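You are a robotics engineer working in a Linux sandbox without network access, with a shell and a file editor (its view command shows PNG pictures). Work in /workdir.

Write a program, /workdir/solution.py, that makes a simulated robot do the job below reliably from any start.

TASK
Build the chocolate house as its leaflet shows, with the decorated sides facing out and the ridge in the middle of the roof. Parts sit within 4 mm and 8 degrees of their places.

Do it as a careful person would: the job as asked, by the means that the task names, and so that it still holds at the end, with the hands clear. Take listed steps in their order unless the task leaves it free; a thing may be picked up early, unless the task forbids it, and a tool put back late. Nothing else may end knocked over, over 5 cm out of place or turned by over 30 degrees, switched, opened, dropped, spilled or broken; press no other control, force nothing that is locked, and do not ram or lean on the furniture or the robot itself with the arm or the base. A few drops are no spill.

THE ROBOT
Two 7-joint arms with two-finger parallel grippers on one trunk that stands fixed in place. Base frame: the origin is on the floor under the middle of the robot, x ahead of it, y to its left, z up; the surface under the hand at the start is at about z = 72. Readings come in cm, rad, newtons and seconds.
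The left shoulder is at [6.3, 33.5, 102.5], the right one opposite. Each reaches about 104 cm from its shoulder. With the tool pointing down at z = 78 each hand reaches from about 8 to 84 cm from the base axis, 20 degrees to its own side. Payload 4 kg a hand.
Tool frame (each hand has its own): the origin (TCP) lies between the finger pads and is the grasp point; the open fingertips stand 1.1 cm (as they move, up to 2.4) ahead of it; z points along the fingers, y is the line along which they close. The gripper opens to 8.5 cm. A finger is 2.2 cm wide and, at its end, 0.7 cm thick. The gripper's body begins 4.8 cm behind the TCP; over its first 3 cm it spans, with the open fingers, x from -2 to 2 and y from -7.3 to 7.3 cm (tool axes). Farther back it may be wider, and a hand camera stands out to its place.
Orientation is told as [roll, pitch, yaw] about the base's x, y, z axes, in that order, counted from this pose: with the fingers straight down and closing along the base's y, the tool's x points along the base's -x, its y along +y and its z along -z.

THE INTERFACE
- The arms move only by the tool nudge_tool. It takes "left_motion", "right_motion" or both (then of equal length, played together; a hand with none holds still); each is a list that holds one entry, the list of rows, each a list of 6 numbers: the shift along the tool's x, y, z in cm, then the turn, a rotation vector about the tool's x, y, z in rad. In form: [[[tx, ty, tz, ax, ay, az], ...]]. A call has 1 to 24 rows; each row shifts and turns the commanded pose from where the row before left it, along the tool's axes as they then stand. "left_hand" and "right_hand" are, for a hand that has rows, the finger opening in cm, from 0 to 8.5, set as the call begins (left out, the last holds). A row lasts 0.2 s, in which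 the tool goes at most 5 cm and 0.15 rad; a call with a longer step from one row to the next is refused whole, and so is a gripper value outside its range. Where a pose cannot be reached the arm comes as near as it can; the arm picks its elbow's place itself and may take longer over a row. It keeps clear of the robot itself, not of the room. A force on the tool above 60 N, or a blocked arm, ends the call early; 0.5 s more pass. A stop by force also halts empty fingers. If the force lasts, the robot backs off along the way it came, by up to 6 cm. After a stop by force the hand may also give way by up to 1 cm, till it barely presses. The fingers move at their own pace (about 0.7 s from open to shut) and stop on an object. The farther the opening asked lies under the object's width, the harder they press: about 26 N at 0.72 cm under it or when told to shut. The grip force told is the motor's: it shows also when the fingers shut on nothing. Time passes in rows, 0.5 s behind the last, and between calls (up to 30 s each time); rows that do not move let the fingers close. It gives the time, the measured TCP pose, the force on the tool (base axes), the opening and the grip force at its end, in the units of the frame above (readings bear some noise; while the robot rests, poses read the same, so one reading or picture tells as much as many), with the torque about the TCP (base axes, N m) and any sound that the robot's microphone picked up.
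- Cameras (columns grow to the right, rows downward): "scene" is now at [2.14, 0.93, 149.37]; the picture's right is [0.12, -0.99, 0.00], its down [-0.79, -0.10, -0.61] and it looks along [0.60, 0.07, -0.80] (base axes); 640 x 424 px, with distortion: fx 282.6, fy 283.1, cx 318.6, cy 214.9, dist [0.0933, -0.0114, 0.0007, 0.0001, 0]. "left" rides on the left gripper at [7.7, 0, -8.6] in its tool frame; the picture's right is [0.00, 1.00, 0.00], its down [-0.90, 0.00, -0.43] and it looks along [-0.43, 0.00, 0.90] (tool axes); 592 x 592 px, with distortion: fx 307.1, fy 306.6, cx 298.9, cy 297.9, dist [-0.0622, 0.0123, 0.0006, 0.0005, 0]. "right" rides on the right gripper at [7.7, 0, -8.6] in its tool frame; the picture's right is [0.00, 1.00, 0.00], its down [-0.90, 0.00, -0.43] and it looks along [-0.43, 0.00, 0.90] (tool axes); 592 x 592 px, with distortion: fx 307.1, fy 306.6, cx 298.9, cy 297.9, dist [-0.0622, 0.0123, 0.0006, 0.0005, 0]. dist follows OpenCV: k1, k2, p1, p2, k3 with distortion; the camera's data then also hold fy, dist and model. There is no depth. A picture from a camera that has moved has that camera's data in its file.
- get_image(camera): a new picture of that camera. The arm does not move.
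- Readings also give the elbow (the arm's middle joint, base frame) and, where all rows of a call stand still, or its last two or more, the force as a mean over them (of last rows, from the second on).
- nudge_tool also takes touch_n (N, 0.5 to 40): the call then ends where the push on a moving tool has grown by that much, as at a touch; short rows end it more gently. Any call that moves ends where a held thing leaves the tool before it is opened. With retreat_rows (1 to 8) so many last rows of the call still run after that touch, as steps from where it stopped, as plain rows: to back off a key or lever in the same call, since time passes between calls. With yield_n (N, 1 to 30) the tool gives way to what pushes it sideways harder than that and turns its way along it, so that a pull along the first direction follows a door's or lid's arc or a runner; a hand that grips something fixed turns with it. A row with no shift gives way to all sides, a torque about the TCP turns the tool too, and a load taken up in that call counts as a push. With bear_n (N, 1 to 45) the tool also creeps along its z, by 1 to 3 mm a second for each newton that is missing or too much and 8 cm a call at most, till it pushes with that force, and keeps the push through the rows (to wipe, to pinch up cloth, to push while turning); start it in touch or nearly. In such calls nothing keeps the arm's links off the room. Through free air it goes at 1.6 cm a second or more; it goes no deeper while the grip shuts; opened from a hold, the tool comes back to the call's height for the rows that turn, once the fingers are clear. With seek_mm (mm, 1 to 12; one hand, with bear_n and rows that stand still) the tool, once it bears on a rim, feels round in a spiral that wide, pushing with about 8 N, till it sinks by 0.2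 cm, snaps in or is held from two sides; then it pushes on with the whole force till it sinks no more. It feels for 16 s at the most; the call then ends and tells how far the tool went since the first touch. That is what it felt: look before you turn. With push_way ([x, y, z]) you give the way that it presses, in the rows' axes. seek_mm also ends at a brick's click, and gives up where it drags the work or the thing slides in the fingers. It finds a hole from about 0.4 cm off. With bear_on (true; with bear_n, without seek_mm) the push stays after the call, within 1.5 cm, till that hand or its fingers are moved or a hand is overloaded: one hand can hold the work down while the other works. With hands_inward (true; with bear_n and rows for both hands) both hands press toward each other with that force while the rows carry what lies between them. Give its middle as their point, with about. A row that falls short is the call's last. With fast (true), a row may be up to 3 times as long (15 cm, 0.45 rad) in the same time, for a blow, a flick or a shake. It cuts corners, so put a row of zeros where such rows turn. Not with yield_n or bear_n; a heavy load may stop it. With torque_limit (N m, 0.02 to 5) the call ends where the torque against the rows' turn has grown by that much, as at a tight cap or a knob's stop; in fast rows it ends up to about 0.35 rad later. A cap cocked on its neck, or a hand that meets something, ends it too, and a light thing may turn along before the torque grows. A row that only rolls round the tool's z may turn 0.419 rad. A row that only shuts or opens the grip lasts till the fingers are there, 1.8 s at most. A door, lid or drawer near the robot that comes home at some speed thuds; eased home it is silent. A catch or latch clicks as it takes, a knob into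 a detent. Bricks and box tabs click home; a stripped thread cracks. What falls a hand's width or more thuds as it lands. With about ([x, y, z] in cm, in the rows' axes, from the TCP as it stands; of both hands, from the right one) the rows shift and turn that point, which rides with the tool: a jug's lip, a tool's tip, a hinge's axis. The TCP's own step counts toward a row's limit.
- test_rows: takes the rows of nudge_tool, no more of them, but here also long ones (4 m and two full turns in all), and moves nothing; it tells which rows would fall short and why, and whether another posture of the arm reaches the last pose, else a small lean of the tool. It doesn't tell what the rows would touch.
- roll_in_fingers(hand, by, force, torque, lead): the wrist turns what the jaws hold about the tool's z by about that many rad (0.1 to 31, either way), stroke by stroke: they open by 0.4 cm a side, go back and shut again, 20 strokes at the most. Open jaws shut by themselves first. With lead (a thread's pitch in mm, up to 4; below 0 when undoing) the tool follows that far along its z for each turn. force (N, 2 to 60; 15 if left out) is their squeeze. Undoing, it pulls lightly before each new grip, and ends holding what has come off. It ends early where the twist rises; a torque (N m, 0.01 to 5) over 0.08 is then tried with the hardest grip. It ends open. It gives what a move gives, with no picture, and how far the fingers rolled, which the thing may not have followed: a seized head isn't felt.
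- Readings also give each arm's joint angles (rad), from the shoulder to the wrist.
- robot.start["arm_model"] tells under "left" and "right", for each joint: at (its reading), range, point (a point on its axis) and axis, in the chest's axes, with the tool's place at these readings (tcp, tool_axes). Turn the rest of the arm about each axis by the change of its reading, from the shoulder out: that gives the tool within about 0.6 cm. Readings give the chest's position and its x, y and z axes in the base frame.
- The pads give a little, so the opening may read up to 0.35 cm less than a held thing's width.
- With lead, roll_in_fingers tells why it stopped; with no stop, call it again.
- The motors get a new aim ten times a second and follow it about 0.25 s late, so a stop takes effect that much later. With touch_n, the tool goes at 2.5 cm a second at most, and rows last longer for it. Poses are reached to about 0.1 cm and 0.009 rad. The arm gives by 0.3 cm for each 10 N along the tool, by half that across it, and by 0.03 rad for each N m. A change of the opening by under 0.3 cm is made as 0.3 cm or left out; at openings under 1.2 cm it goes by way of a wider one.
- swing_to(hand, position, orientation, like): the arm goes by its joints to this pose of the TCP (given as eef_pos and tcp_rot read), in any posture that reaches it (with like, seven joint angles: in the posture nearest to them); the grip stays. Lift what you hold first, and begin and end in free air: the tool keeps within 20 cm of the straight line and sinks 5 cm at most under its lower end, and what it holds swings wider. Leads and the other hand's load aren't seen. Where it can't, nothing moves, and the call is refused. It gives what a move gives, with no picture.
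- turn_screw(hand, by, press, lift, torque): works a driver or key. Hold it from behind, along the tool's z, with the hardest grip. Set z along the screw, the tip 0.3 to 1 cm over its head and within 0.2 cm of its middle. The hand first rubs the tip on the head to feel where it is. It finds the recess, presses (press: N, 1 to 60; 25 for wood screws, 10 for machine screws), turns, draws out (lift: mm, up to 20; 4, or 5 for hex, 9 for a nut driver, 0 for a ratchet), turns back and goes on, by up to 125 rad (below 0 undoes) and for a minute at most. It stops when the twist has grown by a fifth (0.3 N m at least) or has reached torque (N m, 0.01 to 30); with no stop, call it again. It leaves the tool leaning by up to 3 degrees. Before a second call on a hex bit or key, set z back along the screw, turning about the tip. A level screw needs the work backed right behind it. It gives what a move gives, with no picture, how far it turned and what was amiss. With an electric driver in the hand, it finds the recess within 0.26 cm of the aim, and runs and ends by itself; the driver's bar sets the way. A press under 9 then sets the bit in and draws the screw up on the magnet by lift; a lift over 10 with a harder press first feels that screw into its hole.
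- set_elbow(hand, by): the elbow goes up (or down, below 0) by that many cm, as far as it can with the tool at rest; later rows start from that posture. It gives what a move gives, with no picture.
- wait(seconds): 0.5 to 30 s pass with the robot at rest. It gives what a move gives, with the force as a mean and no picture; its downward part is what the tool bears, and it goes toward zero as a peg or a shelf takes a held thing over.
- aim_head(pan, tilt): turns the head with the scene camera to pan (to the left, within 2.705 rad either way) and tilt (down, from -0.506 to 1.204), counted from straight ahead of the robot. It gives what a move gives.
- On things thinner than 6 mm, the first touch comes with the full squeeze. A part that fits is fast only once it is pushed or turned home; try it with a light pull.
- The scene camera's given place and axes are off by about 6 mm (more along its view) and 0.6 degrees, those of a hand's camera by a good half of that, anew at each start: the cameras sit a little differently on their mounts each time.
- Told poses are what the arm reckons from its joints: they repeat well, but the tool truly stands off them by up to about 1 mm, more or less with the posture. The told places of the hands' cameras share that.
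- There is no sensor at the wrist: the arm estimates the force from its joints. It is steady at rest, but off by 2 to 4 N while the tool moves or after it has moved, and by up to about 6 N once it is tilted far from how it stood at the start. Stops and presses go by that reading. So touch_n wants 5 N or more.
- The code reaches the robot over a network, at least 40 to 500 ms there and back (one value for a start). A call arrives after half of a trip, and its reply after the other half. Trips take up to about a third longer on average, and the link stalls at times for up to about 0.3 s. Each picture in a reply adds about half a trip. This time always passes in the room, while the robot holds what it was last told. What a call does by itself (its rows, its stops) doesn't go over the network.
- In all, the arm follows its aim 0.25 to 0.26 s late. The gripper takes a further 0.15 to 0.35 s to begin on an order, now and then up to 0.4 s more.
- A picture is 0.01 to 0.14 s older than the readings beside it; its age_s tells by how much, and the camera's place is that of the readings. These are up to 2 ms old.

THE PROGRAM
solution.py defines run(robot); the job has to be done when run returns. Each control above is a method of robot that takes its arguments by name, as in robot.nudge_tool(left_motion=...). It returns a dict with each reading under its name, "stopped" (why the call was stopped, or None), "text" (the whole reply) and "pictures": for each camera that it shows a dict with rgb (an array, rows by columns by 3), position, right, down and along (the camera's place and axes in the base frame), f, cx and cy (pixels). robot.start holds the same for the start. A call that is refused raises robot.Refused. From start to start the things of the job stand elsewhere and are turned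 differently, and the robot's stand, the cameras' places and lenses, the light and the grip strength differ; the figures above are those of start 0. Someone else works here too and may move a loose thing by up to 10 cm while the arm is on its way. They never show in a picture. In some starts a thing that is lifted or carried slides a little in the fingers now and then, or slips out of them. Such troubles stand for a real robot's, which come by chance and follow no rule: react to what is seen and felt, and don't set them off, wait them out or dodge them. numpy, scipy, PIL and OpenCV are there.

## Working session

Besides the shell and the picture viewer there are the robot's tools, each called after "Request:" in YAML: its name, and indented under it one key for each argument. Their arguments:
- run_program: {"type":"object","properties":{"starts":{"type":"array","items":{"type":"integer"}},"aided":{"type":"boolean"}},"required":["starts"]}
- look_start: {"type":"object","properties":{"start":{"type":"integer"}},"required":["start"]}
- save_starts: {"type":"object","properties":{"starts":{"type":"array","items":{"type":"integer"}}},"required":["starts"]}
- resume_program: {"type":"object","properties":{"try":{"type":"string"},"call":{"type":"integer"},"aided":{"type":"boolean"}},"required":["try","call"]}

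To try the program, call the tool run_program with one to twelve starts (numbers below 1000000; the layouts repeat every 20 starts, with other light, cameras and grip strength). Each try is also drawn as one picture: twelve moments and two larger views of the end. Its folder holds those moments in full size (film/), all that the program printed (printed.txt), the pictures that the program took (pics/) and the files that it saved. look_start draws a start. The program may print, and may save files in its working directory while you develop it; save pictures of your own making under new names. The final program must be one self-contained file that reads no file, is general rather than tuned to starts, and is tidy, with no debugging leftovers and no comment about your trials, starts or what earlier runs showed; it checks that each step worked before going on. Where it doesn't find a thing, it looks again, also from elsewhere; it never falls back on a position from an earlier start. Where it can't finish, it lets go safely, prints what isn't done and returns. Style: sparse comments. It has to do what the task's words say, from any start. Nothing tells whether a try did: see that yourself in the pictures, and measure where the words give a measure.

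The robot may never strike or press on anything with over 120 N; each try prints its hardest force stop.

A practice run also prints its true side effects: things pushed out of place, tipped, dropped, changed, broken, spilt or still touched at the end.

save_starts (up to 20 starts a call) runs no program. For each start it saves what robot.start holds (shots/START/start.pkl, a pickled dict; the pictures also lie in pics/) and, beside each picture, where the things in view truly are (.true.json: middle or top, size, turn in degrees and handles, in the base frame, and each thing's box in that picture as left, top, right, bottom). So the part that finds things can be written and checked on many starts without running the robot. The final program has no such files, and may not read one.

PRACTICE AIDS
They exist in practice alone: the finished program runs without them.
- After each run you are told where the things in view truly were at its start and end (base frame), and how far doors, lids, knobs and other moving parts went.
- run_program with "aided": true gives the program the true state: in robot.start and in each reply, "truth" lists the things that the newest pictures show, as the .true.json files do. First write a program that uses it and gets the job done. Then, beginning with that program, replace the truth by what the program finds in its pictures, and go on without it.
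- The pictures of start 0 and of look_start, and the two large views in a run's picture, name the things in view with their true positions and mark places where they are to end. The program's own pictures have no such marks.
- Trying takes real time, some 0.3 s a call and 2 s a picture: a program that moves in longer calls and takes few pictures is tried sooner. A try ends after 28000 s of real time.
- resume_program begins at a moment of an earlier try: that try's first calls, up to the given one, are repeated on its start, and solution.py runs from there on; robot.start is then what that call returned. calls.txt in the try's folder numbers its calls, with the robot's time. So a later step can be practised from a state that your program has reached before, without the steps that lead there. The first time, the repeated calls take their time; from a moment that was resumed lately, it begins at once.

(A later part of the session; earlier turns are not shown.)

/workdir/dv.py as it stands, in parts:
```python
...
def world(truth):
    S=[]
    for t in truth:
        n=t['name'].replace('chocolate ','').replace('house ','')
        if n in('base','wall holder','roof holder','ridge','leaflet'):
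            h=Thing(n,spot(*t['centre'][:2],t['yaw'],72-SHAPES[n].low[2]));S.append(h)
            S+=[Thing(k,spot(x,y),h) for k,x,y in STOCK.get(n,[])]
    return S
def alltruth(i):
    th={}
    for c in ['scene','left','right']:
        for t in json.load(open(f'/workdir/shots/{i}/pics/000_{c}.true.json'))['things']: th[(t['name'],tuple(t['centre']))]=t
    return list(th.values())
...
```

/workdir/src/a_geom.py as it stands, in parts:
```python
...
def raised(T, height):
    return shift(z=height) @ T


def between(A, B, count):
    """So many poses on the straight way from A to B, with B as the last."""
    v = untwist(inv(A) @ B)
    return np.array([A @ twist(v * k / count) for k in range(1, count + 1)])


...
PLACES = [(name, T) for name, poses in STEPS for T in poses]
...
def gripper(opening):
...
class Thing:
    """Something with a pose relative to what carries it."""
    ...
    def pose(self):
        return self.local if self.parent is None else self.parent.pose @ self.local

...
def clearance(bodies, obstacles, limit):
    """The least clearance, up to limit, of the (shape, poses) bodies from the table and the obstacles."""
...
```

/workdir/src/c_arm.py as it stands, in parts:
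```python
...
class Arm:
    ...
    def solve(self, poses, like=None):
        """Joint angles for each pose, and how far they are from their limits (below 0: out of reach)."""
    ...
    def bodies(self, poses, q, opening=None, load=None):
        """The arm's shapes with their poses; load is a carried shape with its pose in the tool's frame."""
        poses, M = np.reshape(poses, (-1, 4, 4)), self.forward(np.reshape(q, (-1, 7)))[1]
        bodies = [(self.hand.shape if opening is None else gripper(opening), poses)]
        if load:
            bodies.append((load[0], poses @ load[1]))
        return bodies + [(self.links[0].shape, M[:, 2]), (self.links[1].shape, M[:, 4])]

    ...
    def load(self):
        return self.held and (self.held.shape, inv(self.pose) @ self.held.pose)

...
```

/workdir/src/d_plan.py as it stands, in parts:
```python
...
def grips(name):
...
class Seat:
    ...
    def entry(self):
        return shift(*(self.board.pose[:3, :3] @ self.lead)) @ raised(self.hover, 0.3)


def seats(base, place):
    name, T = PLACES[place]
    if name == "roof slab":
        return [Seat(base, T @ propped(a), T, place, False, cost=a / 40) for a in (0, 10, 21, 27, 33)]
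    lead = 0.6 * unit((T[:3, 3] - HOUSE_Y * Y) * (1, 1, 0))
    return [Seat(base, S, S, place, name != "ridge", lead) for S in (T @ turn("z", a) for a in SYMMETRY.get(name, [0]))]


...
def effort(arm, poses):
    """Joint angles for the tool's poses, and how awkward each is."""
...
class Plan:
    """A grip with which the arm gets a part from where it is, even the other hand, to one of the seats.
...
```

```bash
cd /workdir && cat fake.py | head -80; grep -v -E "^\S+ \S+  fit#" /tmp/fake/14/log.txt | awk '/TAKE.*door/{f=1} f' | head -60 | cut -c1-220
```

```text
# kinematic stand-in with rendered pictures, to catch plain bugs before a real try
import sys,os,pickle,numpy as np
os.makedirs('/tmp/fake/'+sys.argv[1],exist_ok=True);os.chdir('/tmp/fake/'+sys.argv[1])
sys.path.insert(0,'/workdir');import solution as S,dv
from solution import *
class Fake:
    class Refused(Exception): pass
    def __init__(s,i):
        s.start=pickle.load(open(f'/workdir/shots/{i}/start.pkl','rb'));s.st=dict(s.start);s.arms={h:Arm(s,h) for h in('left','right')};s.truth=dv.alltruth(i)
    def out(s):
        for h,a in s.arms.items():
            s.st[h+'_eef_pos']=a.pose[:3,3];s.st[h+'_tcp_rot']=Rot.from_matrix(a.pose[:3,:3]@DOWN).as_euler('xyz');s.st[h+'_joint angles']=a.joints;s.st[h+'_width']=a.width
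        return dict(s.st)
    def nudge_tool(s,**k):
        for h,a in s.arms.items():
            if h+'_motion' in k:
                assert len(k[h+'_motion'][0])<=24
                if h+'_hand' in k: a.width=k[h+'_hand'] or s.grip
                for r in k[h+'_motion'][0]:
                    assert norm(r[:3])<=5 and norm(r[3:])<=.15
                    a.hand.local=a.pose@twist(r);q,m=a.solve(a.pose,a.joints);a.joints=q[0]
                    if m[0]<-.5: print('unreach',h,a.pose[:3,3],q)
        return s.out()
    def swing_to(s,hand,position,orientation,like):
        a=s.arms[hand];a.hand.local=frame(Rot.from_euler('xyz',orientation).as_matrix()@DOWN,position);a.joints=np.array(like);print('swing');return s.out()
    def aim_head(s,**k): return s.out()
    def get_image(s,camera):
        d=dict(s.start['pictures'][camera])
        if camera!='scene':
            T=s.arms[camera].pose@s.arms[camera].camera;d.update(position=T[:3,3],right=T[:3,0],down=T[:3,1],along=T[:3,2])
        return dict(pictures={camera:d})
S.fit=lambda pictures,things,*a,**k:{t:(90,100) for t in things}
I=int(sys.argv[1]);W={t.name:t for j in (I%20,I%20+20) for t in dv.world(dv.alltruth(j))}
def loc(b,thing,pictures,reach):
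    if thing.name in W: b.place(thing,W[thing.name].pose)
    else: print('no truth',thing.name); b.place(thing,spot(50,-30,-90,73.6) if 'holder' in thing.name else spot(88,25,90,72))
    return .9
S.Builder.locate=loc
S.SNAP=lambda *a,**k:0
f=Fake(int(sys.argv[1]));t0=S.Builder.take
def take(b,p,*a): f.grip=p.grip.width;return t0(b,p,*a)
S.Builder.take=take
S.run(f)
[129 0s] TAKE#0 door right cost 5.8 lean 0  at [57.54 14.31 73.6 ] grip [0.   0.   3.24] [ 0.  0. -1.] [-1. -0. -0.] q [ 0.73  1.24 -0.05  0.61  0.05  1.29  2.45] -> [ 0.04  1.13 -0.    0.85  0.    1.16  0.25]
[129 0s]   travel#0 right [57.54 14.31 88.34] q [ 0.73  1.16 -0.05  0.42  0.05  1.57  2.46]
[130 0s]     nudge r 2 [60.85 -4.76 89.31] d [-0.   0.   2.5] err [0. 0. 0.] 0.0 q [ 0.39  0.87 -0.19  1.02  0.15  1.26  1.45] w 2.0 F [0.0, 0.0, 0.0] 
[131 0s]     nudge r 10 [47.24  4.83 88.34] d [-13.61   9.59  -0.97] err [-0. -0.  0.] 0.0 q [ 0.49  0.79 -0.48  1.31  0.37  1.13  2.21] w 4.2 F [0.0, 0.0, 0.0] 
[132 0s]     nudge r 24 [56.07 12.96 88.34] d [8.83 8.13 0.  ] err [0. 0. 0.] 0.0 q [ 0.63  1.1  -0.44  0.62  0.39  1.48  2.33] w 4.2 F [0.0, 0.0, 0.0] 
[133 0s]     nudge r 4 [57.54 14.31 88.34] d [1.47 1.36 0.  ] err [0. 0. 0.] 0.0 q [ 0.67  1.18 -0.43  0.41  0.39  1.58  2.38] w 4.2 F [0.0, 0.0, 0.0] 
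[133 0s]   watch 0.6s False [74.61 19.07 97.13]
[134 0s]     nudge r 8 [47.24  4.83 88.34] d [-10.3   -9.49   0.  ] err [-0. -0.  0.] 0.0 q [ 0.49  0.79 -0.48  1.31  0.37  1.13  2.21] w 4.2 F [0.0, 0.0, 0.0] 
[135 0s]     nudge r 24 [ 49.69 -32.35  99.49] d [  2.45 -37.18  11.14] err [ 0. -0. -0.] 0.0 q [0.12 0.36 0.08 1.58 0.05 1.22 0.98] w 4.2 F [0.0, 0.0, 0.0] 
[136 0s]     nudge r 16 [ 37.11 -47.84 104.74] d [-12.58 -15.5    5.25] err [-0. -0. -0.] 0.0 q [-0.06  0.1   0.43  1.76 -0.04  1.29  0.05] w 4.2 F [0.0, 0.0, 0.0] 
[137 0s]     nudge l 1 [65.75 14.68 91.26] d [ 0. -0.  0.] err [0. 0. 0.] 0.0 q [-0.34  1.2  -0.73  0.89 -0.27  1.4   0.43] w 8.5 F [0.0, 0.0, 0.0] 
[138 0s]     nudge l 19 [ 37.08  47.89 104.73] d [-28.67  33.21  13.47] err [-0.  0.  0.] 0.0 q [-0.72  0.11 -0.3   1.74  0.03  1.29 -0.04] w 8.5 F [0.0, 0.0, 0.0] 
[138 0s]   travel#0 right [57.54 14.31 88.34] q [ 0.73  1.16 -0.05  0.42  0.05  1.57  2.46]
[139 0s]     nudge r 24 [ 62.78 -15.42  99.33] d [25.67 32.43 -5.41] err [0. 0. 0.] 0.0 q [ 0.31  0.74 -0.11  0.95  0.18  1.47  1.4 ] w 4.2 F [0.0, 0.0, 0.0] 
[140 0s]     nudge r 16 [57.54 14.31 88.34] d [ -5.24  29.73 -10.99] err [-0.  0.  0.] 0.0 q [ 0.68  1.18 -0.35  0.41  0.33  1.58  2.39] w 4.2 F [0.0, 0.0, 0.0] 
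[140 0s]   watch 3.6s True [ 43.97  51.31 113.29]
[142 0s]     nudge r 3 [57.54 14.31 84.34] d [ 0.  0. -4.] err [0. 0. 0.] 0.0 q [ 0.67  1.19 -0.35  0.51  0.33  1.47  2.38] w 4.2 F [0.0, 0.0, 0.0] 
[143 0s]     nudge r 17 [57.54 14.31 76.84] d [ 0.   0.  -7.5] err [0. 0. 0.] 0.0 q [ 0.65  1.26 -0.35  0.6   0.34  1.31  2.36] w 4.2 F [0.0, 0.0, 0.0] 
[145 0s]     nudge r 4 [57.54 14.31 76.84] d [0. 0. 0.] err [0. 0. 0.] 0.0 q [ 0.65  1.26 -0.35  0.6   0.34  1.31  2.36] w 2.8 F [0.0, 0.0, 0.0] 
[146 0s]     nudge r 3 [57.54 14.31 78.34] d [0.  0.  1.5] err [0. 0. 0.] 0.0 q [ 0.66  1.24 -0.35  0.59  0.34  1.34  2.36] w 2.8 F [0.0, 0.0, 0.0] 
[146 0s] PUT#0 door wall holder [ 0.  10.5  0. ] q [ 0.04  1.13 -0.    0.85  0.    1.16  0.25] FACE 0.91
[146 0s]   travel#0 right [ 72.84 -29.83  80.89] q [ 0.04  1.08 -0.    0.82  0.    1.24  0.25]
[147 0s]     nudge r 2 [57.54 14.31 80.84] d [ 0.  -0.   2.5] err [ 0.  0. -0.] 0.0 q [ 0.66  1.22 -0.35  0.56  0.33  1.39  2.36] w 2.8 F [0.0, 0.0, 0.0] 
[148 0s]     nudge r 22 [ 72.84 -29.83  80.89] d [ 15.3  -44.14   0.05] err [ 0. -0.  0.] 0.0 q [ 0.08  1.08  0.12  0.82 -0.11  1.24  0.3 ] w 2.8 F [0.0, 0.0, 0.0] 
[150 0s]  HOLD#0  [0. 0. 0.] [0. 0. 0.] 
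[151 0s]     nudge r 6 [ 72.84 -29.83  78.09] d [ 0.  -0.  -2.8] err [0. 0. 0.] 0.0 q [ 0.08  1.12  0.11  0.85 -0.11  1.19  0.3 ] w 2.8 F [0.0, 0.0, 0.0] 
[153 0s]  HOLD#0  [0. 0. 0.] [0. 0. 0.] 
[154 0s]     nudge r 1 [ 72.84 -29.83  78.09] d [ 0. -0.  0.] err [0. 0. 0.] 0.0 q [ 0.08  1.12  0.11  0.85 -0.11  1.19  0.3 ] w 2.8 F [0.0, 0.0, 0.0] 
[155 0s]     nudge r 7 [ 72.84 -29.83  76.84] d [ 0.    0.   -1.25] err [0. 0. 0.] 0.0 q [ 0.08  1.13  0.11  0.85 -0.11  1.16  0.3 ] w 2.8 F [0.0, 0.0, 0.0] 
[156 0s]     nudge r 4 [ 72.84 -29.83  76.84] d [0. 0. 0.] err [0. 0. 0.] 0.0 q [ 0.08  1.13  0.11  0.85 -0.11  1.16  0.3 ] w 4.2 F [0.0, 0.0, 0.0] 
[157 0s]     nudge r 6 [ 72.84 -29.83  80.34] d [0.  0.  3.5] err [0. 0. 0.] 0.0 q [ 0.08  1.09  0.12  0.83 -0.11  1.23  0.3 ] w 4.2 F [0.0, 0.0, 0.0] 
[159 0s] DONE door 
[159 0s] CHOOSE#0 0.6s
[159 0s] TAKE#0 door right cost 4.6 lean 0  at [ 72.84 -29.83  73.6 ] grip [0.   0.   3.24] [ 0.  0. -1.] [-1. -0. -0.] q [ 0.04  1.13 -0.    0.85  0.    1.16  0.25] -> [ 0.01  0.97 -0.01  1.23  0.01  0.94  0.28]
[159 0s]   travel#0 right [ 72.84 -29.83  88.34] q [ 0.04  1.02 -0.    0.71  0.    1.41  0.25]
[160 0s]     nudge r 2 [ 72.84 -29.83  82.84] d [ 0.  -0.   2.5] err [0. 0. 0.] 0.0 q [ 0.08  1.06  0.12  0.8  -0.11  1.28  0.3 ] w 4.2 F [0.0, 0.0, 0.0] 
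[161 0s]     nudge r 2 [ 72.84 -29.83  88.34] d [0.  0.  5.5] err [0. 0. 0.] 0.0 q [ 0.08  1.02  0.12  0.72 -0.1   1.41  0.29] w 4.2 F [0.0, 0.0, 0.0] 
[161 0s]   travel#0 left [ 56.27 -23.46  87.82] q [ 0.91  0.83  0.01  1.59 -0.77 -0.24 -2.52]
[162 0s]     nudge l 24 [64.45  5.09 95.49] d [ 27.37 -42.8   -9.24] err [ 0. -0.  0.] 0.0 q [ 0.19  0.55 -0.22  1.65 -0.29  0.36 -1.66] w 8.5 F [0.0, 0.0, 0.0] 
[163 0s]     nudge l 11 [ 56.27 -23.46  87.82] d [ -8.18 -28.55  -7.67] err [-0. -0.  0.] 0.0 q [ 0.88  0.83 -0.05  1.59 -0.84 -0.26 -2.42] w 8.5 F [0.0, 0.0, 0.0] 
[163 0s]   watch 1.0s True [ 47.42 -16.14  87.12]
[165 0s]     nudge r 3 [ 72.84 -29.83  84.34] d [-0. -0. -4.] err [0. 0. 0.] 0.0 q [ 0.08  1.05  0.12  0.78 -0.11  1.31  0.3 ] w 4.2 F [0.0, 0.0, 0.0] 
[166 0s]     nudge r 17 [ 72.84 -29.83  76.84] d [-0.  -0.  -7.5] err [0. 0. 0.] 0.0 q [ 0.08  1.13  0.11  0.85 -0.11  1.16  0.3 ] w 4.2 F [0.0, 0.0, 0.0] 
[168 0s]     nudge r 4 [ 72.84 -29.83  76.84] d [0. 0. 0.] err [0. 0. 0.] 0.0 q [ 0.08  1.13  0.11  0.85 -0.11  1.16  0.3 ] w 2.8 F [0.0, 0.0, 0.0] 
[169 0s]     nudge r 3 [ 72.84 -29.83  78.34] d [0.  0.  1.5] err [0. 0. 0.] 0.0 q [ 0.08  1.11  0.11  0.84 -0.11  1.19  0.3 ] w 2.8 F [0.0, 0.0, 0.0] 
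[169 0s] PUT#0 door wall holder [0.  3.5 0. ] q [ 0.01  0.97 -0.01  1.23  0.01  0.94  0.28] FACE 0.75
[169 0s]   travel#0 right [ 66.15 -31.88  80.89] q [ 0.01  0.91 -0.01  1.2   0.01  1.02  0.28]
[170 0s]     nudge r 2 [ 72.84 -29.83  80.84] d [0.  0.  2.5] err [ 0.  0. -0.] 0.0 q [ 0.08  1.08  0.12  0.82 -0.11  1.24  0.3 ] w 2.8 F [0.0, 0.0, 0.0] 
[171 0s]     nudge r 3 [ 66.15 -31.88  80.89] d [-6.69 -2.05  0.05] err [0. 0. 0.] 0.0 q [ 0.07  0.91  0.11  1.21 -0.1   1.03  0.35] w 2.8 F [0.0, 0.0, 0.0] 
[173 0s]  HOLD#0  [0. 0. 0.] [0. 0. 0.] 
[174 0s]     nudge r 7 [ 66.15 -31.88  78.09] d [-0.  -0.  -2.8] err [0. 0. 0.] 0.0 q [ 0.07  0.95  0.1   1.23 -0.1   0.97  0.35] w 2.8 F [0.0, 0.0, 0.0] 
[176 0s]  HOLD#0  [0. 0. 0.] [0. 0. 0.] 
[177 0s]     nudge r 1 [ 66.15 -31.88  78.09] d [ 0. -0.  0.] err [0. 0. 0.] 0.0 q [ 0.07  0.95  0.1   1.23 -0.1   0.97  0.35] w 2.8 F [0.0, 0.0, 0.0] 
[178 0s]     nudge r 7 [ 66.15 -31.88  76.84] d [ 0.    0.   -1.25] err [0. 0. 0.] 0.0 q [ 0.07  0.97  0.1   1.23 -0.11  0.95  0.35] w 2.8 F [0.0, 0.0, 0.0] 
[179 0s]     nudge r 4 [ 66.15 -31.88  76.84] d [0. 0. 0.] err [0. 0. 0.] 0.0 q [ 0.07  0.97  0.1   1.23 -0.11  0.95  0.35] w 4.2 F [0.0, 0.0, 0.0] 
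[180 0s]     nudge r 6 [ 66.15 -31.88  80.34] d [0.  0.  3.5] err [0. 0. 0.] 0.0 q [ 0.07  0.92  0.11  1.21 -0.1   1.01  0.35] w 4.2 F [0.0, 0.0, 0.0] 
[182 0s] DONE door 
[182 0s] CHOOSE#0 0.7s
[182 0s] TAKE#0 door right cost 4.6 lean 0  at [ 66.15 -31.88  73.6 ] grip [0.   0.   3.24] [ 0.  0. -1.] [-1. -0. -0.] q [ 0.01  0.97 -0.01  1.23  0.01  0.94  0.28] -> [ 0.04  1.13 -0.    0.85  0.    1.16  0.25]
[182 0s]   travel#0 right [ 66.15 -31.88  88.34] q [ 0.01  0.83 -0.01  1.12  0.01  1.19  0.28]
```

```bash
cd /workdir && grep -h "TAKE.*door" /tmp/fake/*/log.txt | awk '!s[$0]++' | cut -c1-200 | sed 's/^\S* \S* //' | head -24; cat > /tmp/d1.py <<'E'
import sys;sys.path.insert(0,'/workdir')
from dv import *
class R: start=pickle.load(open('/workdir/shots/14/start.pkl','rb'))
arms=[Arm(R,h) for h in('left','right')];arms[0].other,arms[1].other=arms[1],arms[0]
W=list({(t.name,tuple(t.pose[:2,3].round(0))):t for j in (14,34) for t in world(alltruth(j))}.values())
base=[t for t in W if t.name=='base'][0];print(base.pose)
W=[t for t in W if t.name not in('wall','gable')]+[Thing(n,T,base) for n,T in PLACES[:4]]
door=[t for t in W if t.name=='door'][0];seat=seats(base,4)[0];others=[t for t in W if t is not door]
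print(door.pose)
for g in grips('door'):
    T=seat.pose@g.pose;way=np.array([T,*between(T,T@g.away,3),seat.entry@g.pose])
    room=clearance([(gripper(g.width),T),(gripper(g.opening),way)],others,.7)
    if room<-.1:continue
    P=door.pose@g.pose;way=np.array([P,*between(P,P@g.away,3),raised(P,1.5)])
    r2=clearance([(gripper(g.width),P),(gripper(g.opening),way)],others,.7)
    if r2<-.1:continue
    print(g.pose[:3,3],g.pose[:3,2],g.pose[:3,1],'%.2f room %.2f %.2f'%(g.cost,room,r2),[effort(a,np.array([P,T]))[1] for a in arms])
E
python3 /tmp/d1.py
```

```text
TAKE#0 door left cost 2.1 lean 0  at [60.99 29.13 73.6 ] grip [ 0.   -1.08  3.41] [ 0.    0.26 -0.97] [1. 0. 0.] q [ 0.2   0.78  0.08  1.74  0.2   0.4  -0.73] -> [ 0.49  0.87  0.01  1.51  0.1
TAKE#0 door left cost 3.3 lean 0  at [42.18 24.78 73.6 ] grip [ 0.   -1.08  3.41] [ 0.    0.26 -0.97] [1. 0. 0.] q [ 0.2   0.58 -0.02  2.38 -0.   -0.08  0.03] -> [ 0.79  0.71  0.08  1.93  0.3
TAKE#0 door left cost 2.1 lean 0  at [54.68 27.58 73.6 ] grip [ 0.   -1.08  3.41] [ 0.    0.26 -0.97] [1. 0. 0.] q [ 0.16  0.69  0.04  1.99  0.07  0.2  -0.21] -> [ 0.47  0.75  0.01  1.81  0.1
TAKE#0 door left cost 3.4 lean 0  at [41.82 28.6  73.6 ] grip [ 0.   -1.08  3.41] [ 0.    0.26 -0.97] [1. 0. 0.] q [ 0.26  0.58  0.11  2.4  -0.11 -0.09 -0.15] -> [ 0.76  0.65  0.14  2.12  0.2
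TAKE#0 door left cost 2.2 lean 0  at [53.1  23.57 73.6 ] grip [ 0.   -1.08  3.41] [ 0.    0.26 -0.97] [1. 0. 0.] q [ 0.33  0.69  0.1   2.01  0.15  0.21 -0.53] -> [ 0.56  0.81  0.01  1.66  0.1
TAKE#0 door left cost 2.5 lean 0  at [49.2 15.7 73.6] grip [ 0.   -1.08  3.41] [ 0.    0.26 -0.97] [-1. -0. -0.] q [ 0.49  0.68 -0.02  2.01  0.66  0.31  1.78] -> [ 0.78  0.8  -0.07  1.69  0.5
TAKE#0 door right cost 5.8 lean 0  at [57.54 14.31 73.6 ] grip [0.   0.   3.24] [ 0.  0. -1.] [-1. -0. -0.] q [ 0.73  1.24 -0.05  0.61  0.05  1.29  2.45] -> [ 0.04  1.13 -0.    0.85  0.    1.
TAKE#0 door right cost 4.6 lean 0  at [ 72.84 -29.83  73.6 ] grip [0.   0.   3.24] [ 0.  0. -1.] [-1. -0. -0.] q [ 0.04  1.13 -0.    0.85  0.    1.16  0.25] -> [ 0.01  0.97 -0.01  1.23  0.01 
TAKE#0 door right cost 4.6 lean 0  at [ 66.15 -31.88  73.6 ] grip [0.   0.   3.24] [ 0.  0. -1.] [-1. -0. -0.] q [ 0.01  0.97 -0.01  1.23  0.01  0.94  0.28] -> [ 0.04  1.13 -0.    0.85  0.   
TAKE#0 door right cost 4.6 lean 0  at [ 72.84 -29.83  73.6 ] grip [0.   0.   3.24] [ 0.  0. -1.] [-1. -0. -0.] q [ 0.04  1.13 -0.    0.85  0.    1.16  0.25] -> [ 0.01  0.97 -0.01  1.23  0.01 
TAKE#0 door right cost 4.6 lean 0  at [ 66.15 -31.88  73.6 ] grip [0.   0.   3.24] [ 0.  0. -1.] [-1. -0. -0.] q [ 0.01  0.97 -0.01  1.23  0.01  0.94  0.28] -> [ 0.04  1.13 -0.    0.85  0.   
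TAKE#0 door right cost 4.6 lean 0  at [ 72.84 -29.83  73.6 ] grip [0.   0.   3.24] [ 0.  0. -1.] [-1. -0. -0.] q [ 0.04  1.13 -0.    0.85  0.    1.16  0.25] -> [ 0.01  0.97 -0.01  1.23  0.01 
TAKE#0 door right cost 4.6 lean 0  at [ 66.15 -31.88  73.6 ] grip [0.   0.   3.24] [ 0.  0. -1.] [-1. -0. -0.] q [ 0.01  0.97 -0.01  1.23  0.01  0.94  0.28] -> [ 0.04  1.13 -0.    0.85  0.   
TAKE#0 door right cost 4.6 lean 0  at [ 72.84 -29.83  73.6 ] grip [0.   0.   3.24] [ 0.  0. -1.] [-1. -0. -0.] q [ 0.04  1.13 -0.    0.85  0.    1.16  0.25] -> [ 0.01  0.97 -0.01  1.23  0.01 
TAKE#0 door right cost 4.6 lean 0  at [ 66.15 -31.88  73.6 ] grip [0.   0.   3.24] [ 0.  0. -1.] [-1. -0. -0.] q [ 0.01  0.97 -0.01  1.23  0.01  0.94  0.28] -> [ 0.04  1.13 -0.    0.85  0.   
TAKE#0 door right cost 4.6 lean 0  at [ 72.84 -29.83  73.6 ] grip [0.   0.   3.24] [ 0.  0. -1.] [-1. -0. -0.] q [ 0.04  1.13 -0.    0.85  0.    1.16  0.25] -> [ 0.01  0.97 -0.01  1.23  0.01 
TAKE#0 door right cost 4.6 lean 0  at [ 66.15 -31.88  73.6 ] grip [0.   0.   3.24] [ 0.  0. -1.] [-1. -0. -0.] q [ 0.01  0.97 -0.01  1.23  0.01  0.94  0.28] -> [ 0.04  1.13 -0.    0.85  0.   
TAKE#0 door right cost 4.6 lean 0  at [ 72.84 -29.83  73.6 ] grip [0.   0.   3.24] [ 0.  0. -1.] [-1. -0. -0.] q [ 0.04  1.13 -0.    0.85  0.    1.16  0.25] -> [ 0.01  0.97 -0.01  1.23  0.01 
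TAKE#0 door right cost 3.3 lean 0  at [59.85 14.93 73.6 ] grip [ 0.   -1.08  3.41] [ 0.    0.26 -0.97] [-1. -0. -0.] q [ 0.77  1.1  -0.06  0.96  0.26  0.88  2.38] -> [ 0.26  0.98 -0.04  1.24 
TAKE#0 door right cost 3.2 lean 0  at [46.69  8.64 73.6 ] grip [ 0.   -1.08  3.41] [ 0.    0.26 -0.97] [-1. -0. -0.] q [ 0.87  0.87 -0.07  1.53  0.46  0.66  1.78] -> [ 0.29  1.05 -0.03  1.08 
TAKE#0 door left cost 3.2 lean 0  at [42.51 20.52 73.6 ] grip [ 0.   -1.08  3.41] [ 0.    0.26 -0.97] [1. 0. 0.] q [ 0.32  0.59 -0.    2.33 -0.   -0.04  0.01] -> [ 0.82  0.77  0.04  1.77  0.3
TAKE#0 door left cost 3.0 lean 0  at [42.99 20.04 73.6 ] grip [ 0.   -1.08  3.41] [ 0.    0.26 -0.97] [-1. -0. -0.] q [ 0.49  0.6   0.12  2.31 -0.86 -0.02 -2.59] -> [ 0.81  0.78 -0.07  1.76  
TAKE#0 door left cost 2.9 lean 0  at [44.59 16.14 73.6 ] grip [ 0.   -1.08  3.41] [ 0.    0.26 -0.97] [-1. -0. -0.] q [ 0.72  0.64  0.32  2.21 -0.9   0.12 -2.65] -> [ 0.87  0.81 -0.07  1.67  
TAKE#0 door left cost 2.9 lean 0  at [43.63 24.15 73.6 ] grip [ 0.   -1.08  3.41] [ 0.    0.26 -0.97] [1. 0. 0.] q [ 0.36  0.59  0.11  2.33 -0.05 -0.03 -0.19] -> [ 0.38  0.99 -0.11  1.23 -0.1
[[-0.42 -0.91  0.   58.4 ]
 [ 0.91 -0.42  0.   -5.9 ]
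 [ 0.    0.    1.   73.7 ]
 [ 0.    0.    0.    1.  ]]
[[ 0.07  1.    0.   57.54]
 [-1.    0.07  0.   14.31]
 [ 0.    0.    1.   73.6 ]
 [ 0.    0.    0.    1.  ]]
[0.   1.69 2.26] [ 0.   -0.87 -0.5 ] [-1. -0. -0.] 0.86 room -0.04 -0.04 [array([ inf, 2.15]), array([inf, 1.5])]
[0.   1.3  2.41] [ 0.   -0.71 -0.71] [-1. -0. -0.] 0.77 room -0.09 -0.09 [array([ inf, 1.26]), array([ inf, 0.81])]
[0.   1.3  2.41] [ 0.   -0.71 -0.71] [1. 0. 0.] 0.77 room -0.09 -0.09 [array([inf, 1.2]), array([ inf, 0.87])]
[0.   0.16 3.79] [ 0.   -0.5  -0.87] [-1. -0. -0.] 0.88 room -0.05 0.70 [array([0.67, 0.54]), array([ inf, 0.36])]
[0.   0.16 3.79] [ 0.   -0.5  -0.87] [1. 0. 0.] 0.88 room -0.05 0.03 [array([0.51, 0.5 ]), array([ inf, 0.36])]
[0.   0.97 3.78] [ 0.   -0.5  -0.87] [-1. -0. -0.] 0.71 room -0.05 0.70 [array([0.7 , 0.56]), array([ inf, 0.36])]
[0.   0.97 3.78] [ 0.   -0.5  -0.87] [1. 0. 0.] 0.71 room -0.05 0.11 [array([0.63, 0.52]), array([ inf, 0.36])]
[0.   1.73 3.69] [ 0.   -0.5  -0.87] [-1. -0. -0.] 1.75 room -0.07 0.26 [array([0.78, 0.58]), array([ inf, 0.36])]
[0.   1.73 3.69] [ 0.   -0.5  -0.87] [1. 0. 0.] 1.75 room -0.07 0.26 [array([0.79, 0.53]), array([ inf, 0.36])]
[0.   1.95 3.66] [ 0.   -0.5  -0.87] [-1. -0. -0.] 3.75 room -0.00 0.07 [array([0.84, 0.59]), array([ inf, 0.36])]
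[0.   1.95 3.66] [ 0.   -0.5  -0.87] [1. 0. 0.] 3.75 room -0.05 0.07 [array([0.85, 0.54]), array([ inf, 0.36])]
[ 0.   -0.17  4.16] [ 0.   -0.26 -0.97] [1. 0. 0.] 0.94 room -0.06 0.70 [array([0.09, 0.11]), array([ inf, 0.58])]
[ 0.   -0.97  3.02] [ 0.    0.26 -0.97] [-1. -0. -0.] 0.77 room 0.13 0.38 [array([0.09, 1.4 ]), array([0.22, 0.93])]
[ 0.   -0.97  3.02] [ 0.    0.26 -0.97] [1. 0. 0.] 0.77 room 0.13 0.38 [array([0.09, 1.42]), array([0.25,  inf])]
[ 0.   -1.08  3.41] [ 0.    0.26 -0.97] [-1. -0. -0.] 0.89 room 0.23 0.68 [array([0.09, 1.51]), array([0.22, 1.04])]
[ 0.   -1.08  3.41] [ 0.    0.26 -0.97] [1. 0. 0.] 0.89 room 0.23 0.68 [array([0.09, 1.53]), array([0.25,  inf])]
[ 0.   -1.18  3.79] [ 0.    0.26 -0.97] [-1. -0. -0.] 1.07 room 0.25 0.70 [array([0.09, 1.64]), array([0.22, 1.17])]
[ 0.   -1.18  3.79] [ 0.    0.26 -0.97] [1. 0. 0.] 1.07 room 0.25 0.70 [array([0.09, 1.66]), array([0.25,  inf])]
[ 0.   -1.26  4.08] [ 0.    0.26 -0.97] [-1. -0. -0.] 1.29 room 0.35 0.70 [array([0.09, 1.74]), array([0.22, 1.27])]
[ 0.   -1.26  4.08] [ 0.    0.26 -0.97] [1. 0. 0.] 1.29 room 0.35 0.70 [array([0.09, 1.76]), array([0.25,  inf])]
[ 0.   -0.77  3.44] [ 0.    0.5  -0.87] [-1. -0. -0.] 0.57 room -0.08 0.70 [array([0.36,  inf]), array([0.68,  inf])]
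[ 0.   -1.38  3.09] [ 0.    0.5  -0.87] [-1. -0. -0.] 1.01 room 0.05 0.42 [array([0.36,  inf]), array([0.7, inf])]
[ 0.   -1.38  3.09] [ 0.    0.5  -0.87] [1. 0. 0.] 1.01 room 0.05 0.42 [array([0.48,  inf]), array([0.78,  inf])]
[ 0.   -1.58  3.43] [ 0.    0.5  -0.87] [-1. -0. -0.] 1.29 room 0.20 0.70 [array([0.36,  inf]), array([0.7, inf])]
[ 0.   -1.58  3.43] [ 0.    0.5  -0.87] [1. 0. 0.] 1.29 room 0.20 0.70 [array([0.49,  inf]), array([0.79,  inf])]
[ 0.   -1.73  3.69] [ 0.    0.5  -0.87] [-1. -0. -0.] 1.75 room 0.37 0.70 [array([0.36,  inf]), array([0.71,  inf])]
[ 0.   -1.73  3.69] [ 0.    0.5  -0.87] [1. 0. 0.] 1.75 room 0.37 0.70 [array([0.5, inf]), array([0.79,  inf])]
[ 0.   -1.95  3.66] [ 0.    0.5  -0.87] [-1. -0. -0.] 3.75 room 0.58 0.70 [array([0.36,  inf]), array([0.71,  inf])]
[ 0.   -1.95  3.66] [ 0.    0.5  -0.87] [1. 0. 0.] 3.75 room 0.58 0.70 [array([0.5, inf]), array([0.8, inf])]
[ 0.   -1.95  3.26] [ 0.    0.5  -0.87] [-1. -0. -0.] 3.81 room 0.45 0.57 [array([0.36,  inf]), array([0.72,  inf])]
[ 0.   -1.95  3.26] [ 0.    0.5  -0.87] [1. 0. 0.] 3.81 room 0.45 0.57 [array([0.49,  inf]), array([0.8, inf])]
[ 0.   -1.95  4.06] [ 0.    0.5  -0.87] [-1. -0. -0.] 3.69 room 0.54 0.70 [array([0.36,  inf]), array([0.71,  inf])]
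[ 0.   -1.95  4.06] [ 0.    0.5  -0.87] [1. 0. 0.] 3.69 room 0.54 0.70 [array([0.51,  inf]), array([0.79,  inf])]
[ 0.   -1.95  2.76] [ 0.    0.5  -0.87] [-1. -0. -0.] 3.89 room 0.10 0.10 [array([0.36,  inf]), array([0.72,  inf])]
[ 0.   -1.95  2.76] [ 0.    0.5  -0.87] [1. 0. 0.] 3.89 room 0.10 0.10 [array([0.48,  inf]), array([0.81,  inf])]
[ 0.   -1.95  4.56] [ 0.    0.5  -0.87] [-1. -0. -0.] 4.14 room 0.56 0.70 [array([0.36,  inf]), array([0.7, inf])]
[ 0.   -1.95  4.56] [ 0.    0.5  -0.87] [1. 0. 0.] 4.14 room 0.56 0.70 [array([0.52,  inf]), array([0.79,  inf])]
[ 0.   -1.3   2.41] [ 0.    0.71 -0.71] [-1. -0. -0.] 0.77 room -0.09 -0.09 [array([0.91,  inf]), array([1.22,  inf])]
[ 0.   -1.3   2.41] [ 0.    0.71 -0.71] [1. 0. 0.] 0.77 room -0.09 -0.09 [array([0.98,  inf]), array([2.48,  inf])]
```

```bash
cd /workdir && cat >> /tmp/d1.py <<'E'
print('----')
for a in arms:
    p=Plan(a,door,[seat],W);print(a.side,p.cost)
    for g in grips('door'):
        if abs(g.pose[1,2]-.26)>.01 or g.pose[1,3]>-.9: continue
        T=seat.pose@g.pose;q,c=effort(a,T[None]);way=np.array([T,*between(T,T@g.away,3),seat.entry@g.pose])
        j,m=a.solve(way[[0,3,-1]],q[0]);print(g.pose[:3,3],g.pose[0,1],T[:3,3],q,c,m,[(t.name,round(clearance(a.bodies(T,j[0])[-2:],[t],.7),2)) for t in others if clearance(a.bodies(T,j[0])[-2:],[t],.7)<.7])
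print(arms[0].limits)
E
python3 /tmp/d1.py | sed -n '/----/,$p'
```

```text
----
left inf
[ 0.   -0.97  3.02] -1.0 [62.77 -3.86 76.72] [[ 0.48  1.36 -0.03  0.35 -0.18  1.58 -0.91]] [1.4] [ 0.12 -0.05  0.04] []
[ 0.   -0.97  3.02] 1.0 [62.77 -3.86 76.72] [[ 0.47  1.36 -0.05  0.35 -0.16  1.58  2.23]] [1.42] [ 0.12 -0.05  0.03] []
[ 0.   -1.08  3.41] -1.0 [62.86 -3.82 77.11] [[ 0.47  1.36 -0.03  0.34 -0.18  1.6  -0.91]] [1.51] [ 0.11 -0.08  0.02] []
[ 0.   -1.08  3.41] 1.0 [62.86 -3.82 77.11] [[ 0.47  1.37 -0.05  0.34 -0.16  1.6   2.23]] [1.53] [ 0.1  -0.09  0.01] []
[ 0.   -1.18  3.79] -1.0 [62.96 -3.77 77.49] [[ 0.47  1.36 -0.03  0.33 -0.18  1.61 -0.91]] [1.64] [ 0.09 -0.13 -0.01] []
[ 0.   -1.18  3.79] 1.0 [62.96 -3.77 77.49] [[ 0.47  1.37 -0.05  0.32 -0.16  1.61  2.23]] [1.66] [ 0.09 -0.13 -0.01] []
[ 0.   -1.26  4.08] -1.0 [63.03 -3.74 77.78] [[ 0.47  1.37 -0.03  0.31 -0.18  1.62 -0.91]] [1.74] [ 0.08 -0.18 -0.03] []
[ 0.   -1.26  4.08] 1.0 [63.03 -3.74 77.78] [[ 0.47  1.37 -0.05  0.31 -0.16  1.62  2.23]] [1.76] [ 0.08 -0.2  -0.03] []
[ 0.   -0.97  1.18] -1.0 [62.77 -3.86 74.88] [[0. 0. 0. 0. 0. 0. 0.]] [inf] [-1. -1. -1.] [('base', np.float64(-19.86)), ('ridge', np.float64(-19.86)), ('roof holder', np.float64(-19.86)), ('roof slab', np.float64(-19.86)), ('roof slab', np.float64(-19.86)), ('fence', np.float64(-19.86)), ('fence', np.float64(-19.86)), ('tree', np.float64(-19.86)), ('tree', np.float64(-19.86)), ('leaflet', np.float64(-19.86)), ('wall holder', np.float64(-19.86)), ('wall', np.float64(-19.86)), ('wall', np.float64(-19.86)), ('gable', np.float64(-19.86)), ('gable', np.float64(-19.86))]
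[ 0.   -0.97  1.18] 1.0 [62.77 -3.86 74.88] [[0. 0. 0. 0. 0. 0. 0.]] [inf] [-1. -1. -1.] [('base', np.float64(-19.23)), ('ridge', np.float64(-19.23)), ('roof holder', np.float64(-19.23)), ('roof slab', np.float64(-19.23)), ('roof slab', np.float64(-19.23)), ('fence', np.float64(-19.23)), ('fence', np.float64(-19.23)), ('tree', np.float64(-19.23)), ('tree', np.float64(-19.23)), ('leaflet', np.float64(-19.23)), ('wall holder', np.float64(-19.23)), ('wall', np.float64(-19.23)), ('wall', np.float64(-19.23)), ('gable', np.float64(-19.23)), ('gable', np.float64(-19.23))]
[ 0.   -1.08  0.79] -1.0 [62.86 -3.82 74.49] [[0. 0. 0. 0. 0. 0. 0.]] [inf] [-1. -1. -1.] [('base', np.float64(-19.86)), ('ridge', np.float64(-19.86)), ('roof holder', np.float64(-19.86)), ('roof slab', np.float64(-19.86)), ('roof slab', np.float64(-19.86)), ('fence', np.float64(-19.86)), ('fence', np.float64(-19.86)), ('tree', np.float64(-19.86)), ('tree', np.float64(-19.86)), ('leaflet', np.float64(-19.86)), ('wall holder', np.float64(-19.86)), ('wall', np.float64(-19.86)), ('wall', np.float64(-19.86)), ('gable', np.float64(-19.86)), ('gable', np.float64(-19.86))]
[ 0.   -1.08  0.79] 1.0 [62.86 -3.82 74.49] [[0. 0. 0. 0. 0. 0. 0.]] [inf] [-1. -1. -1.] [('base', np.float64(-19.23)), ('ridge', np.float64(-19.23)), ('roof holder', np.float64(-19.23)), ('roof slab', np.float64(-19.23)), ('roof slab', np.float64(-19.23)), ('fence', np.float64(-19.23)), ('fence', np.float64(-19.23)), ('tree', np.float64(-19.23)), ('tree', np.float64(-19.23)), ('leaflet', np.float64(-19.23)), ('wall holder', np.float64(-19.23)), ('wall', np.float64(-19.23)), ('wall', np.float64(-19.23)), ('gable', np.float64(-19.23)), ('gable', np.float64(-19.23))]
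[ 0.   -1.18  0.41] -1.0 [62.96 -3.77 74.11] [[0. 0. 0. 0. 0. 0. 0.]] [inf] [-1. -1. -1.] [('base', np.float64(-19.86)), ('ridge', np.float64(-19.86)), ('roof holder', np.float64(-19.86)), ('roof slab', np.float64(-19.86)), ('roof slab', np.float64(-19.86)), ('fence', np.float64(-19.86)), ('fence', np.float64(-19.86)), ('tree', np.float64(-19.86)), ('tree', np.float64(-19.86)), ('leaflet', np.float64(-19.86)), ('wall holder', np.float64(-19.86)), ('wall', np.float64(-19.86)), ('wall', np.float64(-19.86)), ('gable', np.float64(-19.86)), ('gable', np.float64(-19.86))]
[ 0.   -1.18  0.41] 1.0 [62.96 -3.77 74.11] [[0. 0. 0. 0. 0. 0. 0.]] [inf] [-1. -1. -1.] [('base', np.float64(-19.23)), ('ridge', np.float64(-19.23)), ('roof holder', np.float64(-19.23)), ('roof slab', np.float64(-19.23)), ('roof slab', np.float64(-19.23)), ('fence', np.float64(-19.23)), ('fence', np.float64(-19.23)), ('tree', np.float64(-19.23)), ('tree', np.float64(-19.23)), ('leaflet', np.float64(-19.23)), ('wall holder', np.float64(-19.23)), ('wall', np.float64(-19.23)), ('wall', np.float64(-19.23)), ('gable', np.float64(-19.23)), ('gable', np.float64(-19.23))]
[ 0.   -1.26  0.12] -1.0 [63.03 -3.74 73.82] [[0. 0. 0. 0. 0. 0. 0.]] [inf] [-1. -1. -1.] [('base', np.float64(-19.86)), ('ridge', np.float64(-19.86)), ('roof holder', np.float64(-19.86)), ('roof slab', np.float64(-19.86)), ('roof slab', np.float64(-19.86)), ('fence', np.float64(-19.86)), ('fence', np.float64(-19.86)), ('tree', np.float64(-19.86)), ('tree', np.float64(-19.86)), ('leaflet', np.float64(-19.86)), ('wall holder', np.float64(-19.86)), ('wall', np.float64(-19.86)), ('wall', np.float64(-19.86)), ('gable', np.float64(-19.86)), ('gable', np.float64(-19.86))]
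[ 0.   -1.26  0.12] 1.0 [63.03 -3.74 73.82] [[0. 0. 0. 0. 0. 0. 0.]] [inf] [-1. -1. -1.] [('base', np.float64(-19.24)), ('ridge', np.float64(-19.24)), ('roof holder', np.float64(-19.24)), ('roof slab', np.float64(-19.24)), ('roof slab', np.float64(-19.24)), ('fence', np.float64(-19.24)), ('fence', np.float64(-19.24)), ('tree', np.float64(-19.24)), ('tree', np.float64(-19.24)), ('leaflet', np.float64(-19.24)), ('wall holder', np.float64(-19.24)), ('wall', np.float64(-19.24)), ('wall', np.float64(-19.24)), ('gable', np.float64(-19.24)), ('gable', np.float64(-19.24))]
right inf
[ 0.   -0.97  3.02] -1.0 [62.77 -3.86 76.72] [[ 0.47  1.33 -0.01  0.42 -0.    1.65 -0.03]] [0.93] [ 0.19 -0.02  0.08] []
[ 0.   -0.97  3.02] 1.0 [62.77 -3.86 76.72] [[ 0.51  1.33  0.23  0.43 -0.22  1.66 -3.12]] [inf] [-1. -1. -1.] []
[ 0.   -1.08  3.41] -1.0 [62.86 -3.82 77.11] [[ 0.47  1.34 -0.    0.4  -0.    1.66 -0.03]] [1.04] [ 0.17 -0.06  0.05] []
[ 0.   -1.08  3.41] 1.0 [62.86 -3.82 77.11] [[ 0.51  1.33  0.22  0.41 -0.22  1.67 -3.12]] [inf] [-1. -1. -1.] []
[ 0.   -1.18  3.79] -1.0 [62.96 -3.77 77.49] [[ 0.47  1.34 -0.    0.39 -0.    1.68 -0.03]] [1.17] [ 0.15 -0.12  0.03] []
[ 0.   -1.18  3.79] 1.0 [62.96 -3.77 77.49] [[ 0.5   1.34  0.22  0.39 -0.21  1.69 -3.13]] [inf] [-1. -1. -1.] []
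[ 0.   -1.26  4.08] -1.0 [63.03 -3.74 77.78] [[ 0.47  1.34 -0.    0.37 -0.01  1.69 -0.03]] [1.27] [ 0.14 -0.19  0.  ] []
[ 0.   -1.26  4.08] 1.0 [63.03 -3.74 77.78] [[ 0.5   1.34  0.22  0.38 -0.21  1.7  -3.13]] [inf] [-1. -1. -1.] []
[ 0.   -0.97  1.18] -1.0 [62.77 -3.86 74.88] [[0. 0. 0. 0. 0. 0. 0.]] [inf] [-1. -1. -1.] [('base', np.float64(-19.8)), ('ridge', np.float64(-19.8)), ('roof holder', np.float64(-19.8)), ('roof slab', np.float64(-19.8)), ('roof slab', np.float64(-19.8)), ('fence', np.float64(-19.8)), ('fence', np.float64(-19.8)), ('tree', np.float64(-19.8)), ('tree', np.float64(-19.8)), ('leaflet', np.float64(-19.8)), ('wall holder', np.float64(-19.8)), ('wall', np.float64(-19.8)), ('wall', np.float64(-19.8)), ('gable', np.float64(-19.8)), ('gable', np.float64(-19.8))]
[ 0.   -0.97  1.18] 1.0 [62.77 -3.86 74.88] [[0. 0. 0. 0. 0. 0. 0.]] [inf] [-1. -1. -1.] [('base', np.float64(-20.35)), ('ridge', np.float64(-20.35)), ('roof holder', np.float64(-20.35)), ('roof slab', np.float64(-20.35)), ('roof slab', np.float64(-20.35)), ('fence', np.float64(-20.35)), ('fence', np.float64(-20.35)), ('tree', np.float64(-20.35)), ('tree', np.float64(-20.35)), ('leaflet', np.float64(-20.35)), ('wall holder', np.float64(-20.35)), ('wall', np.float64(-20.35)), ('wall', np.float64(-20.35)), ('gable', np.float64(-20.35)), ('gable', np.float64(-20.35))]
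[ 0.   -1.08  0.79] -1.0 [62.86 -3.82 74.49] [[0. 0. 0. 0. 0. 0. 0.]] [inf] [-1. -1. -1.] [('base', np.float64(-19.8)), ('ridge', np.float64(-19.8)), ('roof holder', np.float64(-19.8)), ('roof slab', np.float64(-19.8)), ('roof slab', np.float64(-19.8)), ('fence', np.float64(-19.8)), ('fence', np.float64(-19.8)), ('tree', np.float64(-19.8)), ('tree', np.float64(-19.8)), ('leaflet', np.float64(-19.8)), ('wall holder', np.float64(-19.8)), ('wall', np.float64(-19.8)), ('wall', np.float64(-19.8)), ('gable', np.float64(-19.8)), ('gable', np.float64(-19.8))]
[ 0.   -1.08  0.79] 1.0 [62.86 -3.82 74.49] [[0. 0. 0. 0. 0. 0. 0.]] [inf] [-1. -1. -1.] [('base', np.float64(-20.35)), ('ridge', np.float64(-20.35)), ('roof holder', np.float64(-20.35)), ('roof slab', np.float64(-20.35)), ('roof slab', np.float64(-20.35)), ('fence', np.float64(-20.35)), ('fence', np.float64(-20.35)), ('tree', np.float64(-20.35)), ('tree', np.float64(-20.35)), ('leaflet', np.float64(-20.35)), ('wall holder', np.float64(-20.35)), ('wall', np.float64(-20.35)), ('wall', np.float64(-20.35)), ('gable', np.float64(-20.35)), ('gable', np.float64(-20.35))]
[ 0.   -1.18  0.41] -1.0 [62.96 -3.77 74.11] [[0. 0. 0. 0. 0. 0. 0.]] [inf] [-1. -1. -1.] [('base', np.float64(-19.8)), ('ridge', np.float64(-19.8)), ('roof holder', np.float64(-19.8)), ('roof slab', np.float64(-19.8)), ('roof slab', np.float64(-19.8)), ('fence', np.float64(-19.8)), ('fence', np.float64(-19.8)), ('tree', np.float64(-19.8)), ('tree', np.float64(-19.8)), ('leaflet', np.float64(-19.8)), ('wall holder', np.float64(-19.8)), ('wall', np.float64(-19.8)), ('wall', np.float64(-19.8)), ('gable', np.float64(-19.8)), ('gable', np.float64(-19.8))]
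[ 0.   -1.18  0.41] 1.0 [62.96 -3.77 74.11] [[0. 0. 0. 0. 0. 0. 0.]] [inf] [-1. -1. -1.] [('base', np.float64(-20.35)), ('ridge', np.float64(-20.35)), ('roof holder', np.float64(-20.35)), ('roof slab', np.float64(-20.35)), ('roof slab', np.float64(-20.35)), ('fence', np.float64(-20.35)), ('fence', np.float64(-20.35)), ('tree', np.float64(-20.35)), ('tree', np.float64(-20.35)), ('leaflet', np.float64(-20.35)), ('wall holder', np.float64(-20.35)), ('wall', np.float64(-20.35)), ('wall', np.float64(-20.35)), ('gable', np.float64(-20.35)), ('gable', np.float64(-20.35))]
[ 0.   -1.26  0.12] -1.0 [63.03 -3.74 73.82] [[0. 0. 0. 0. 0. 0. 0.]] [inf] [-1. -1. -1.] [('base', np.float64(-19.8)), ('ridge', np.float64(-19.8)), ('roof holder', np.float64(-19.8)), ('roof slab', np.float64(-19.8)), ('roof slab', np.float64(-19.8)), ('fence', np.float64(-19.8)), ('fence', np.float64(-19.8)), ('tree', np.float64(-19.8)), ('tree', np.float64(-19.8)), ('leaflet', np.float64(-19.8)), ('wall holder', np.float64(-19.8)), ('wall', np.float64(-19.8)), ('wall', np.float64(-19.8)), ('gable', np.float64(-19.8)), ('gable', np.float64(-19.8))]
[ 0.   -1.26  0.12] 1.0 [63.03 -3.74 73.82] [[0. 0. 0. 0. 0. 0. 0.]] [inf] [-1. -1. -1.] [('base', np.float64(-20.35)), ('ridge', np.float64(-20.35)), ('roof holder', np.float64(-20.35)), ('roof slab', np.float64(-20.35)), ('roof slab', np.float64(-20.35)), ('fence', np.float64(-20.35)), ('fence', np.float64(-20.35)), ('tree', np.float64(-20.35)), ('tree', np.float64(-20.35)), ('leaflet', np.float64(-20.35)), ('wall holder', np.float64(-20.35)), ('wall', np.float64(-20.35)), ('wall', np.float64(-20.35)), ('gable', np.float64(-20.35)), ('gable', np.float64(-20.35))]
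[[-3.05  3.05]
 [-2.2   2.2 ]
 [-3.05  3.05]
 [ 0.03  2.53]
 [-3.05  3.05]
 [-2.04  2.04]
 [-3.05  3.05]]
```

```bash
cd /workdir && cat > /tmp/d2.py <<'E'
import sys;sys.path.insert(0,'/workdir')
from dv import *
for i in range(20):
    W={t.name:t for j in (i,i+20) for t in world(alltruth(j)) if t.parent is None}
    print(i,*['%s (%.0f %.0f %4.0f)'%(n[:4],*W[n].pose[:2,3],np.degrees(np.arctan2(W[n].pose[1,0],W[n].pose[0,0]))) if n in W else n[:4]+' -' for n in ('base','wall holder','roof holder','ridge','leaflet')])
print({t['name'] for j in range(40) for t in alltruth(j)})
E
python3 /tmp/d2.py
```

```text
0 base (66 6  -98) wall (63 -18  -97) roof (60 34  -67) ridg (48 6   14) leaf (91 30  -93)
1 base (50 3  -96) wall (49 -20  -90) roof (45 29 -104) ridg (32 4    4) leaf (78 24  -99)
2 base (49 4  108) wall (48 -22  -92) roof (45 29  -92) ridg (31 -15  176) leaf (74 30  -92)
3 base (49 -5  -90) wall (52 -34 -102) roof (44 17  -99) ridg (33 -8 -151) leaf (72 19  -87)
4 base (62 3    4) wall (67 -17  -90) roof (53 24  -92) ridg (42 8  -36) leaf (86 26  -85)
5 base (59 1  -87) wall (56 -22  -83) roof (56 28  -70) ridg (44 6   15) leaf (84 26  -88)
6 base (57 3 -100) wall (55 -22  -90) roof (49 26  -89) ridg (40 -1  176) leaf (81 27  -93)
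7 base (51 -6  -93) wall (50 -34 -109) roof (47 18  -84) ridg (33 -14  -16) leaf (78 17  -96)
8 base (58 -4  -90) wall (58 -29  -99) roof (54 25  -84) ridg (41 8 -168) leaf (85 25  -93)
9 base (46 7   86) wall (43 -19  -62) roof (42 32  -85) ridg (28 6  -31) leaf (72 30  -83)
10 base (59 9 -105) wall (54 -14  -96) roof (56 32  -89) ridg (42 14  -16) leaf -
11 base (47 8 -102) wall (41 -19  -87) roof (43 34  -85) ridg (27 14 -172) leaf (73 31  -81)
12 base (60 4 -103) wall (55 -21  -77) roof (54 28  -83) ridg (44 4    7) leaf (87 26  -88)
13 base (52 -3  -89) wall (57 -32 -107) roof (49 21  -76) ridg (38 -0  176) leaf (77 20  -89)
14 base (58 -6  115) wall (63 -33  -73) roof (59 19  -86) ridg (40 -2    4) leaf (87 15  -92)
15 base (62 -4    5) wall (70 -29  -89) roof (60 20  -80) ridg (44 -20 -178) leaf -
16 base (54 -14   89) wall (54 -38  -88) roof (48 13  -95) ridg (38 -5    5) leaf (82 12  -96)
17 base (51 -3  -99) wall (53 -28  -98) roof (45 25 -109) ridg (34 0    3) leaf (76 22  -81)
18 base (49 0  -77) wall (49 -28  -95) roof (45 25  -95) ridg (32 -5   -1) leaf (78 22  -82)
19 base (48 -8  -99) wall (54 -32  -79) roof (46 21  -95) ridg (32 -12  -13) leaf (79 13  -81)
{'chocolate fence', 'chocolate door', 'chocolate house leaflet', 'chocolate wall', 'wide stock bag', 'chocolate gable', 'roof holder', 'chocolate roof slab', 'wall holder', 'chocolate ridge', 'chocolate tree', 'chocolate house base'}
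```

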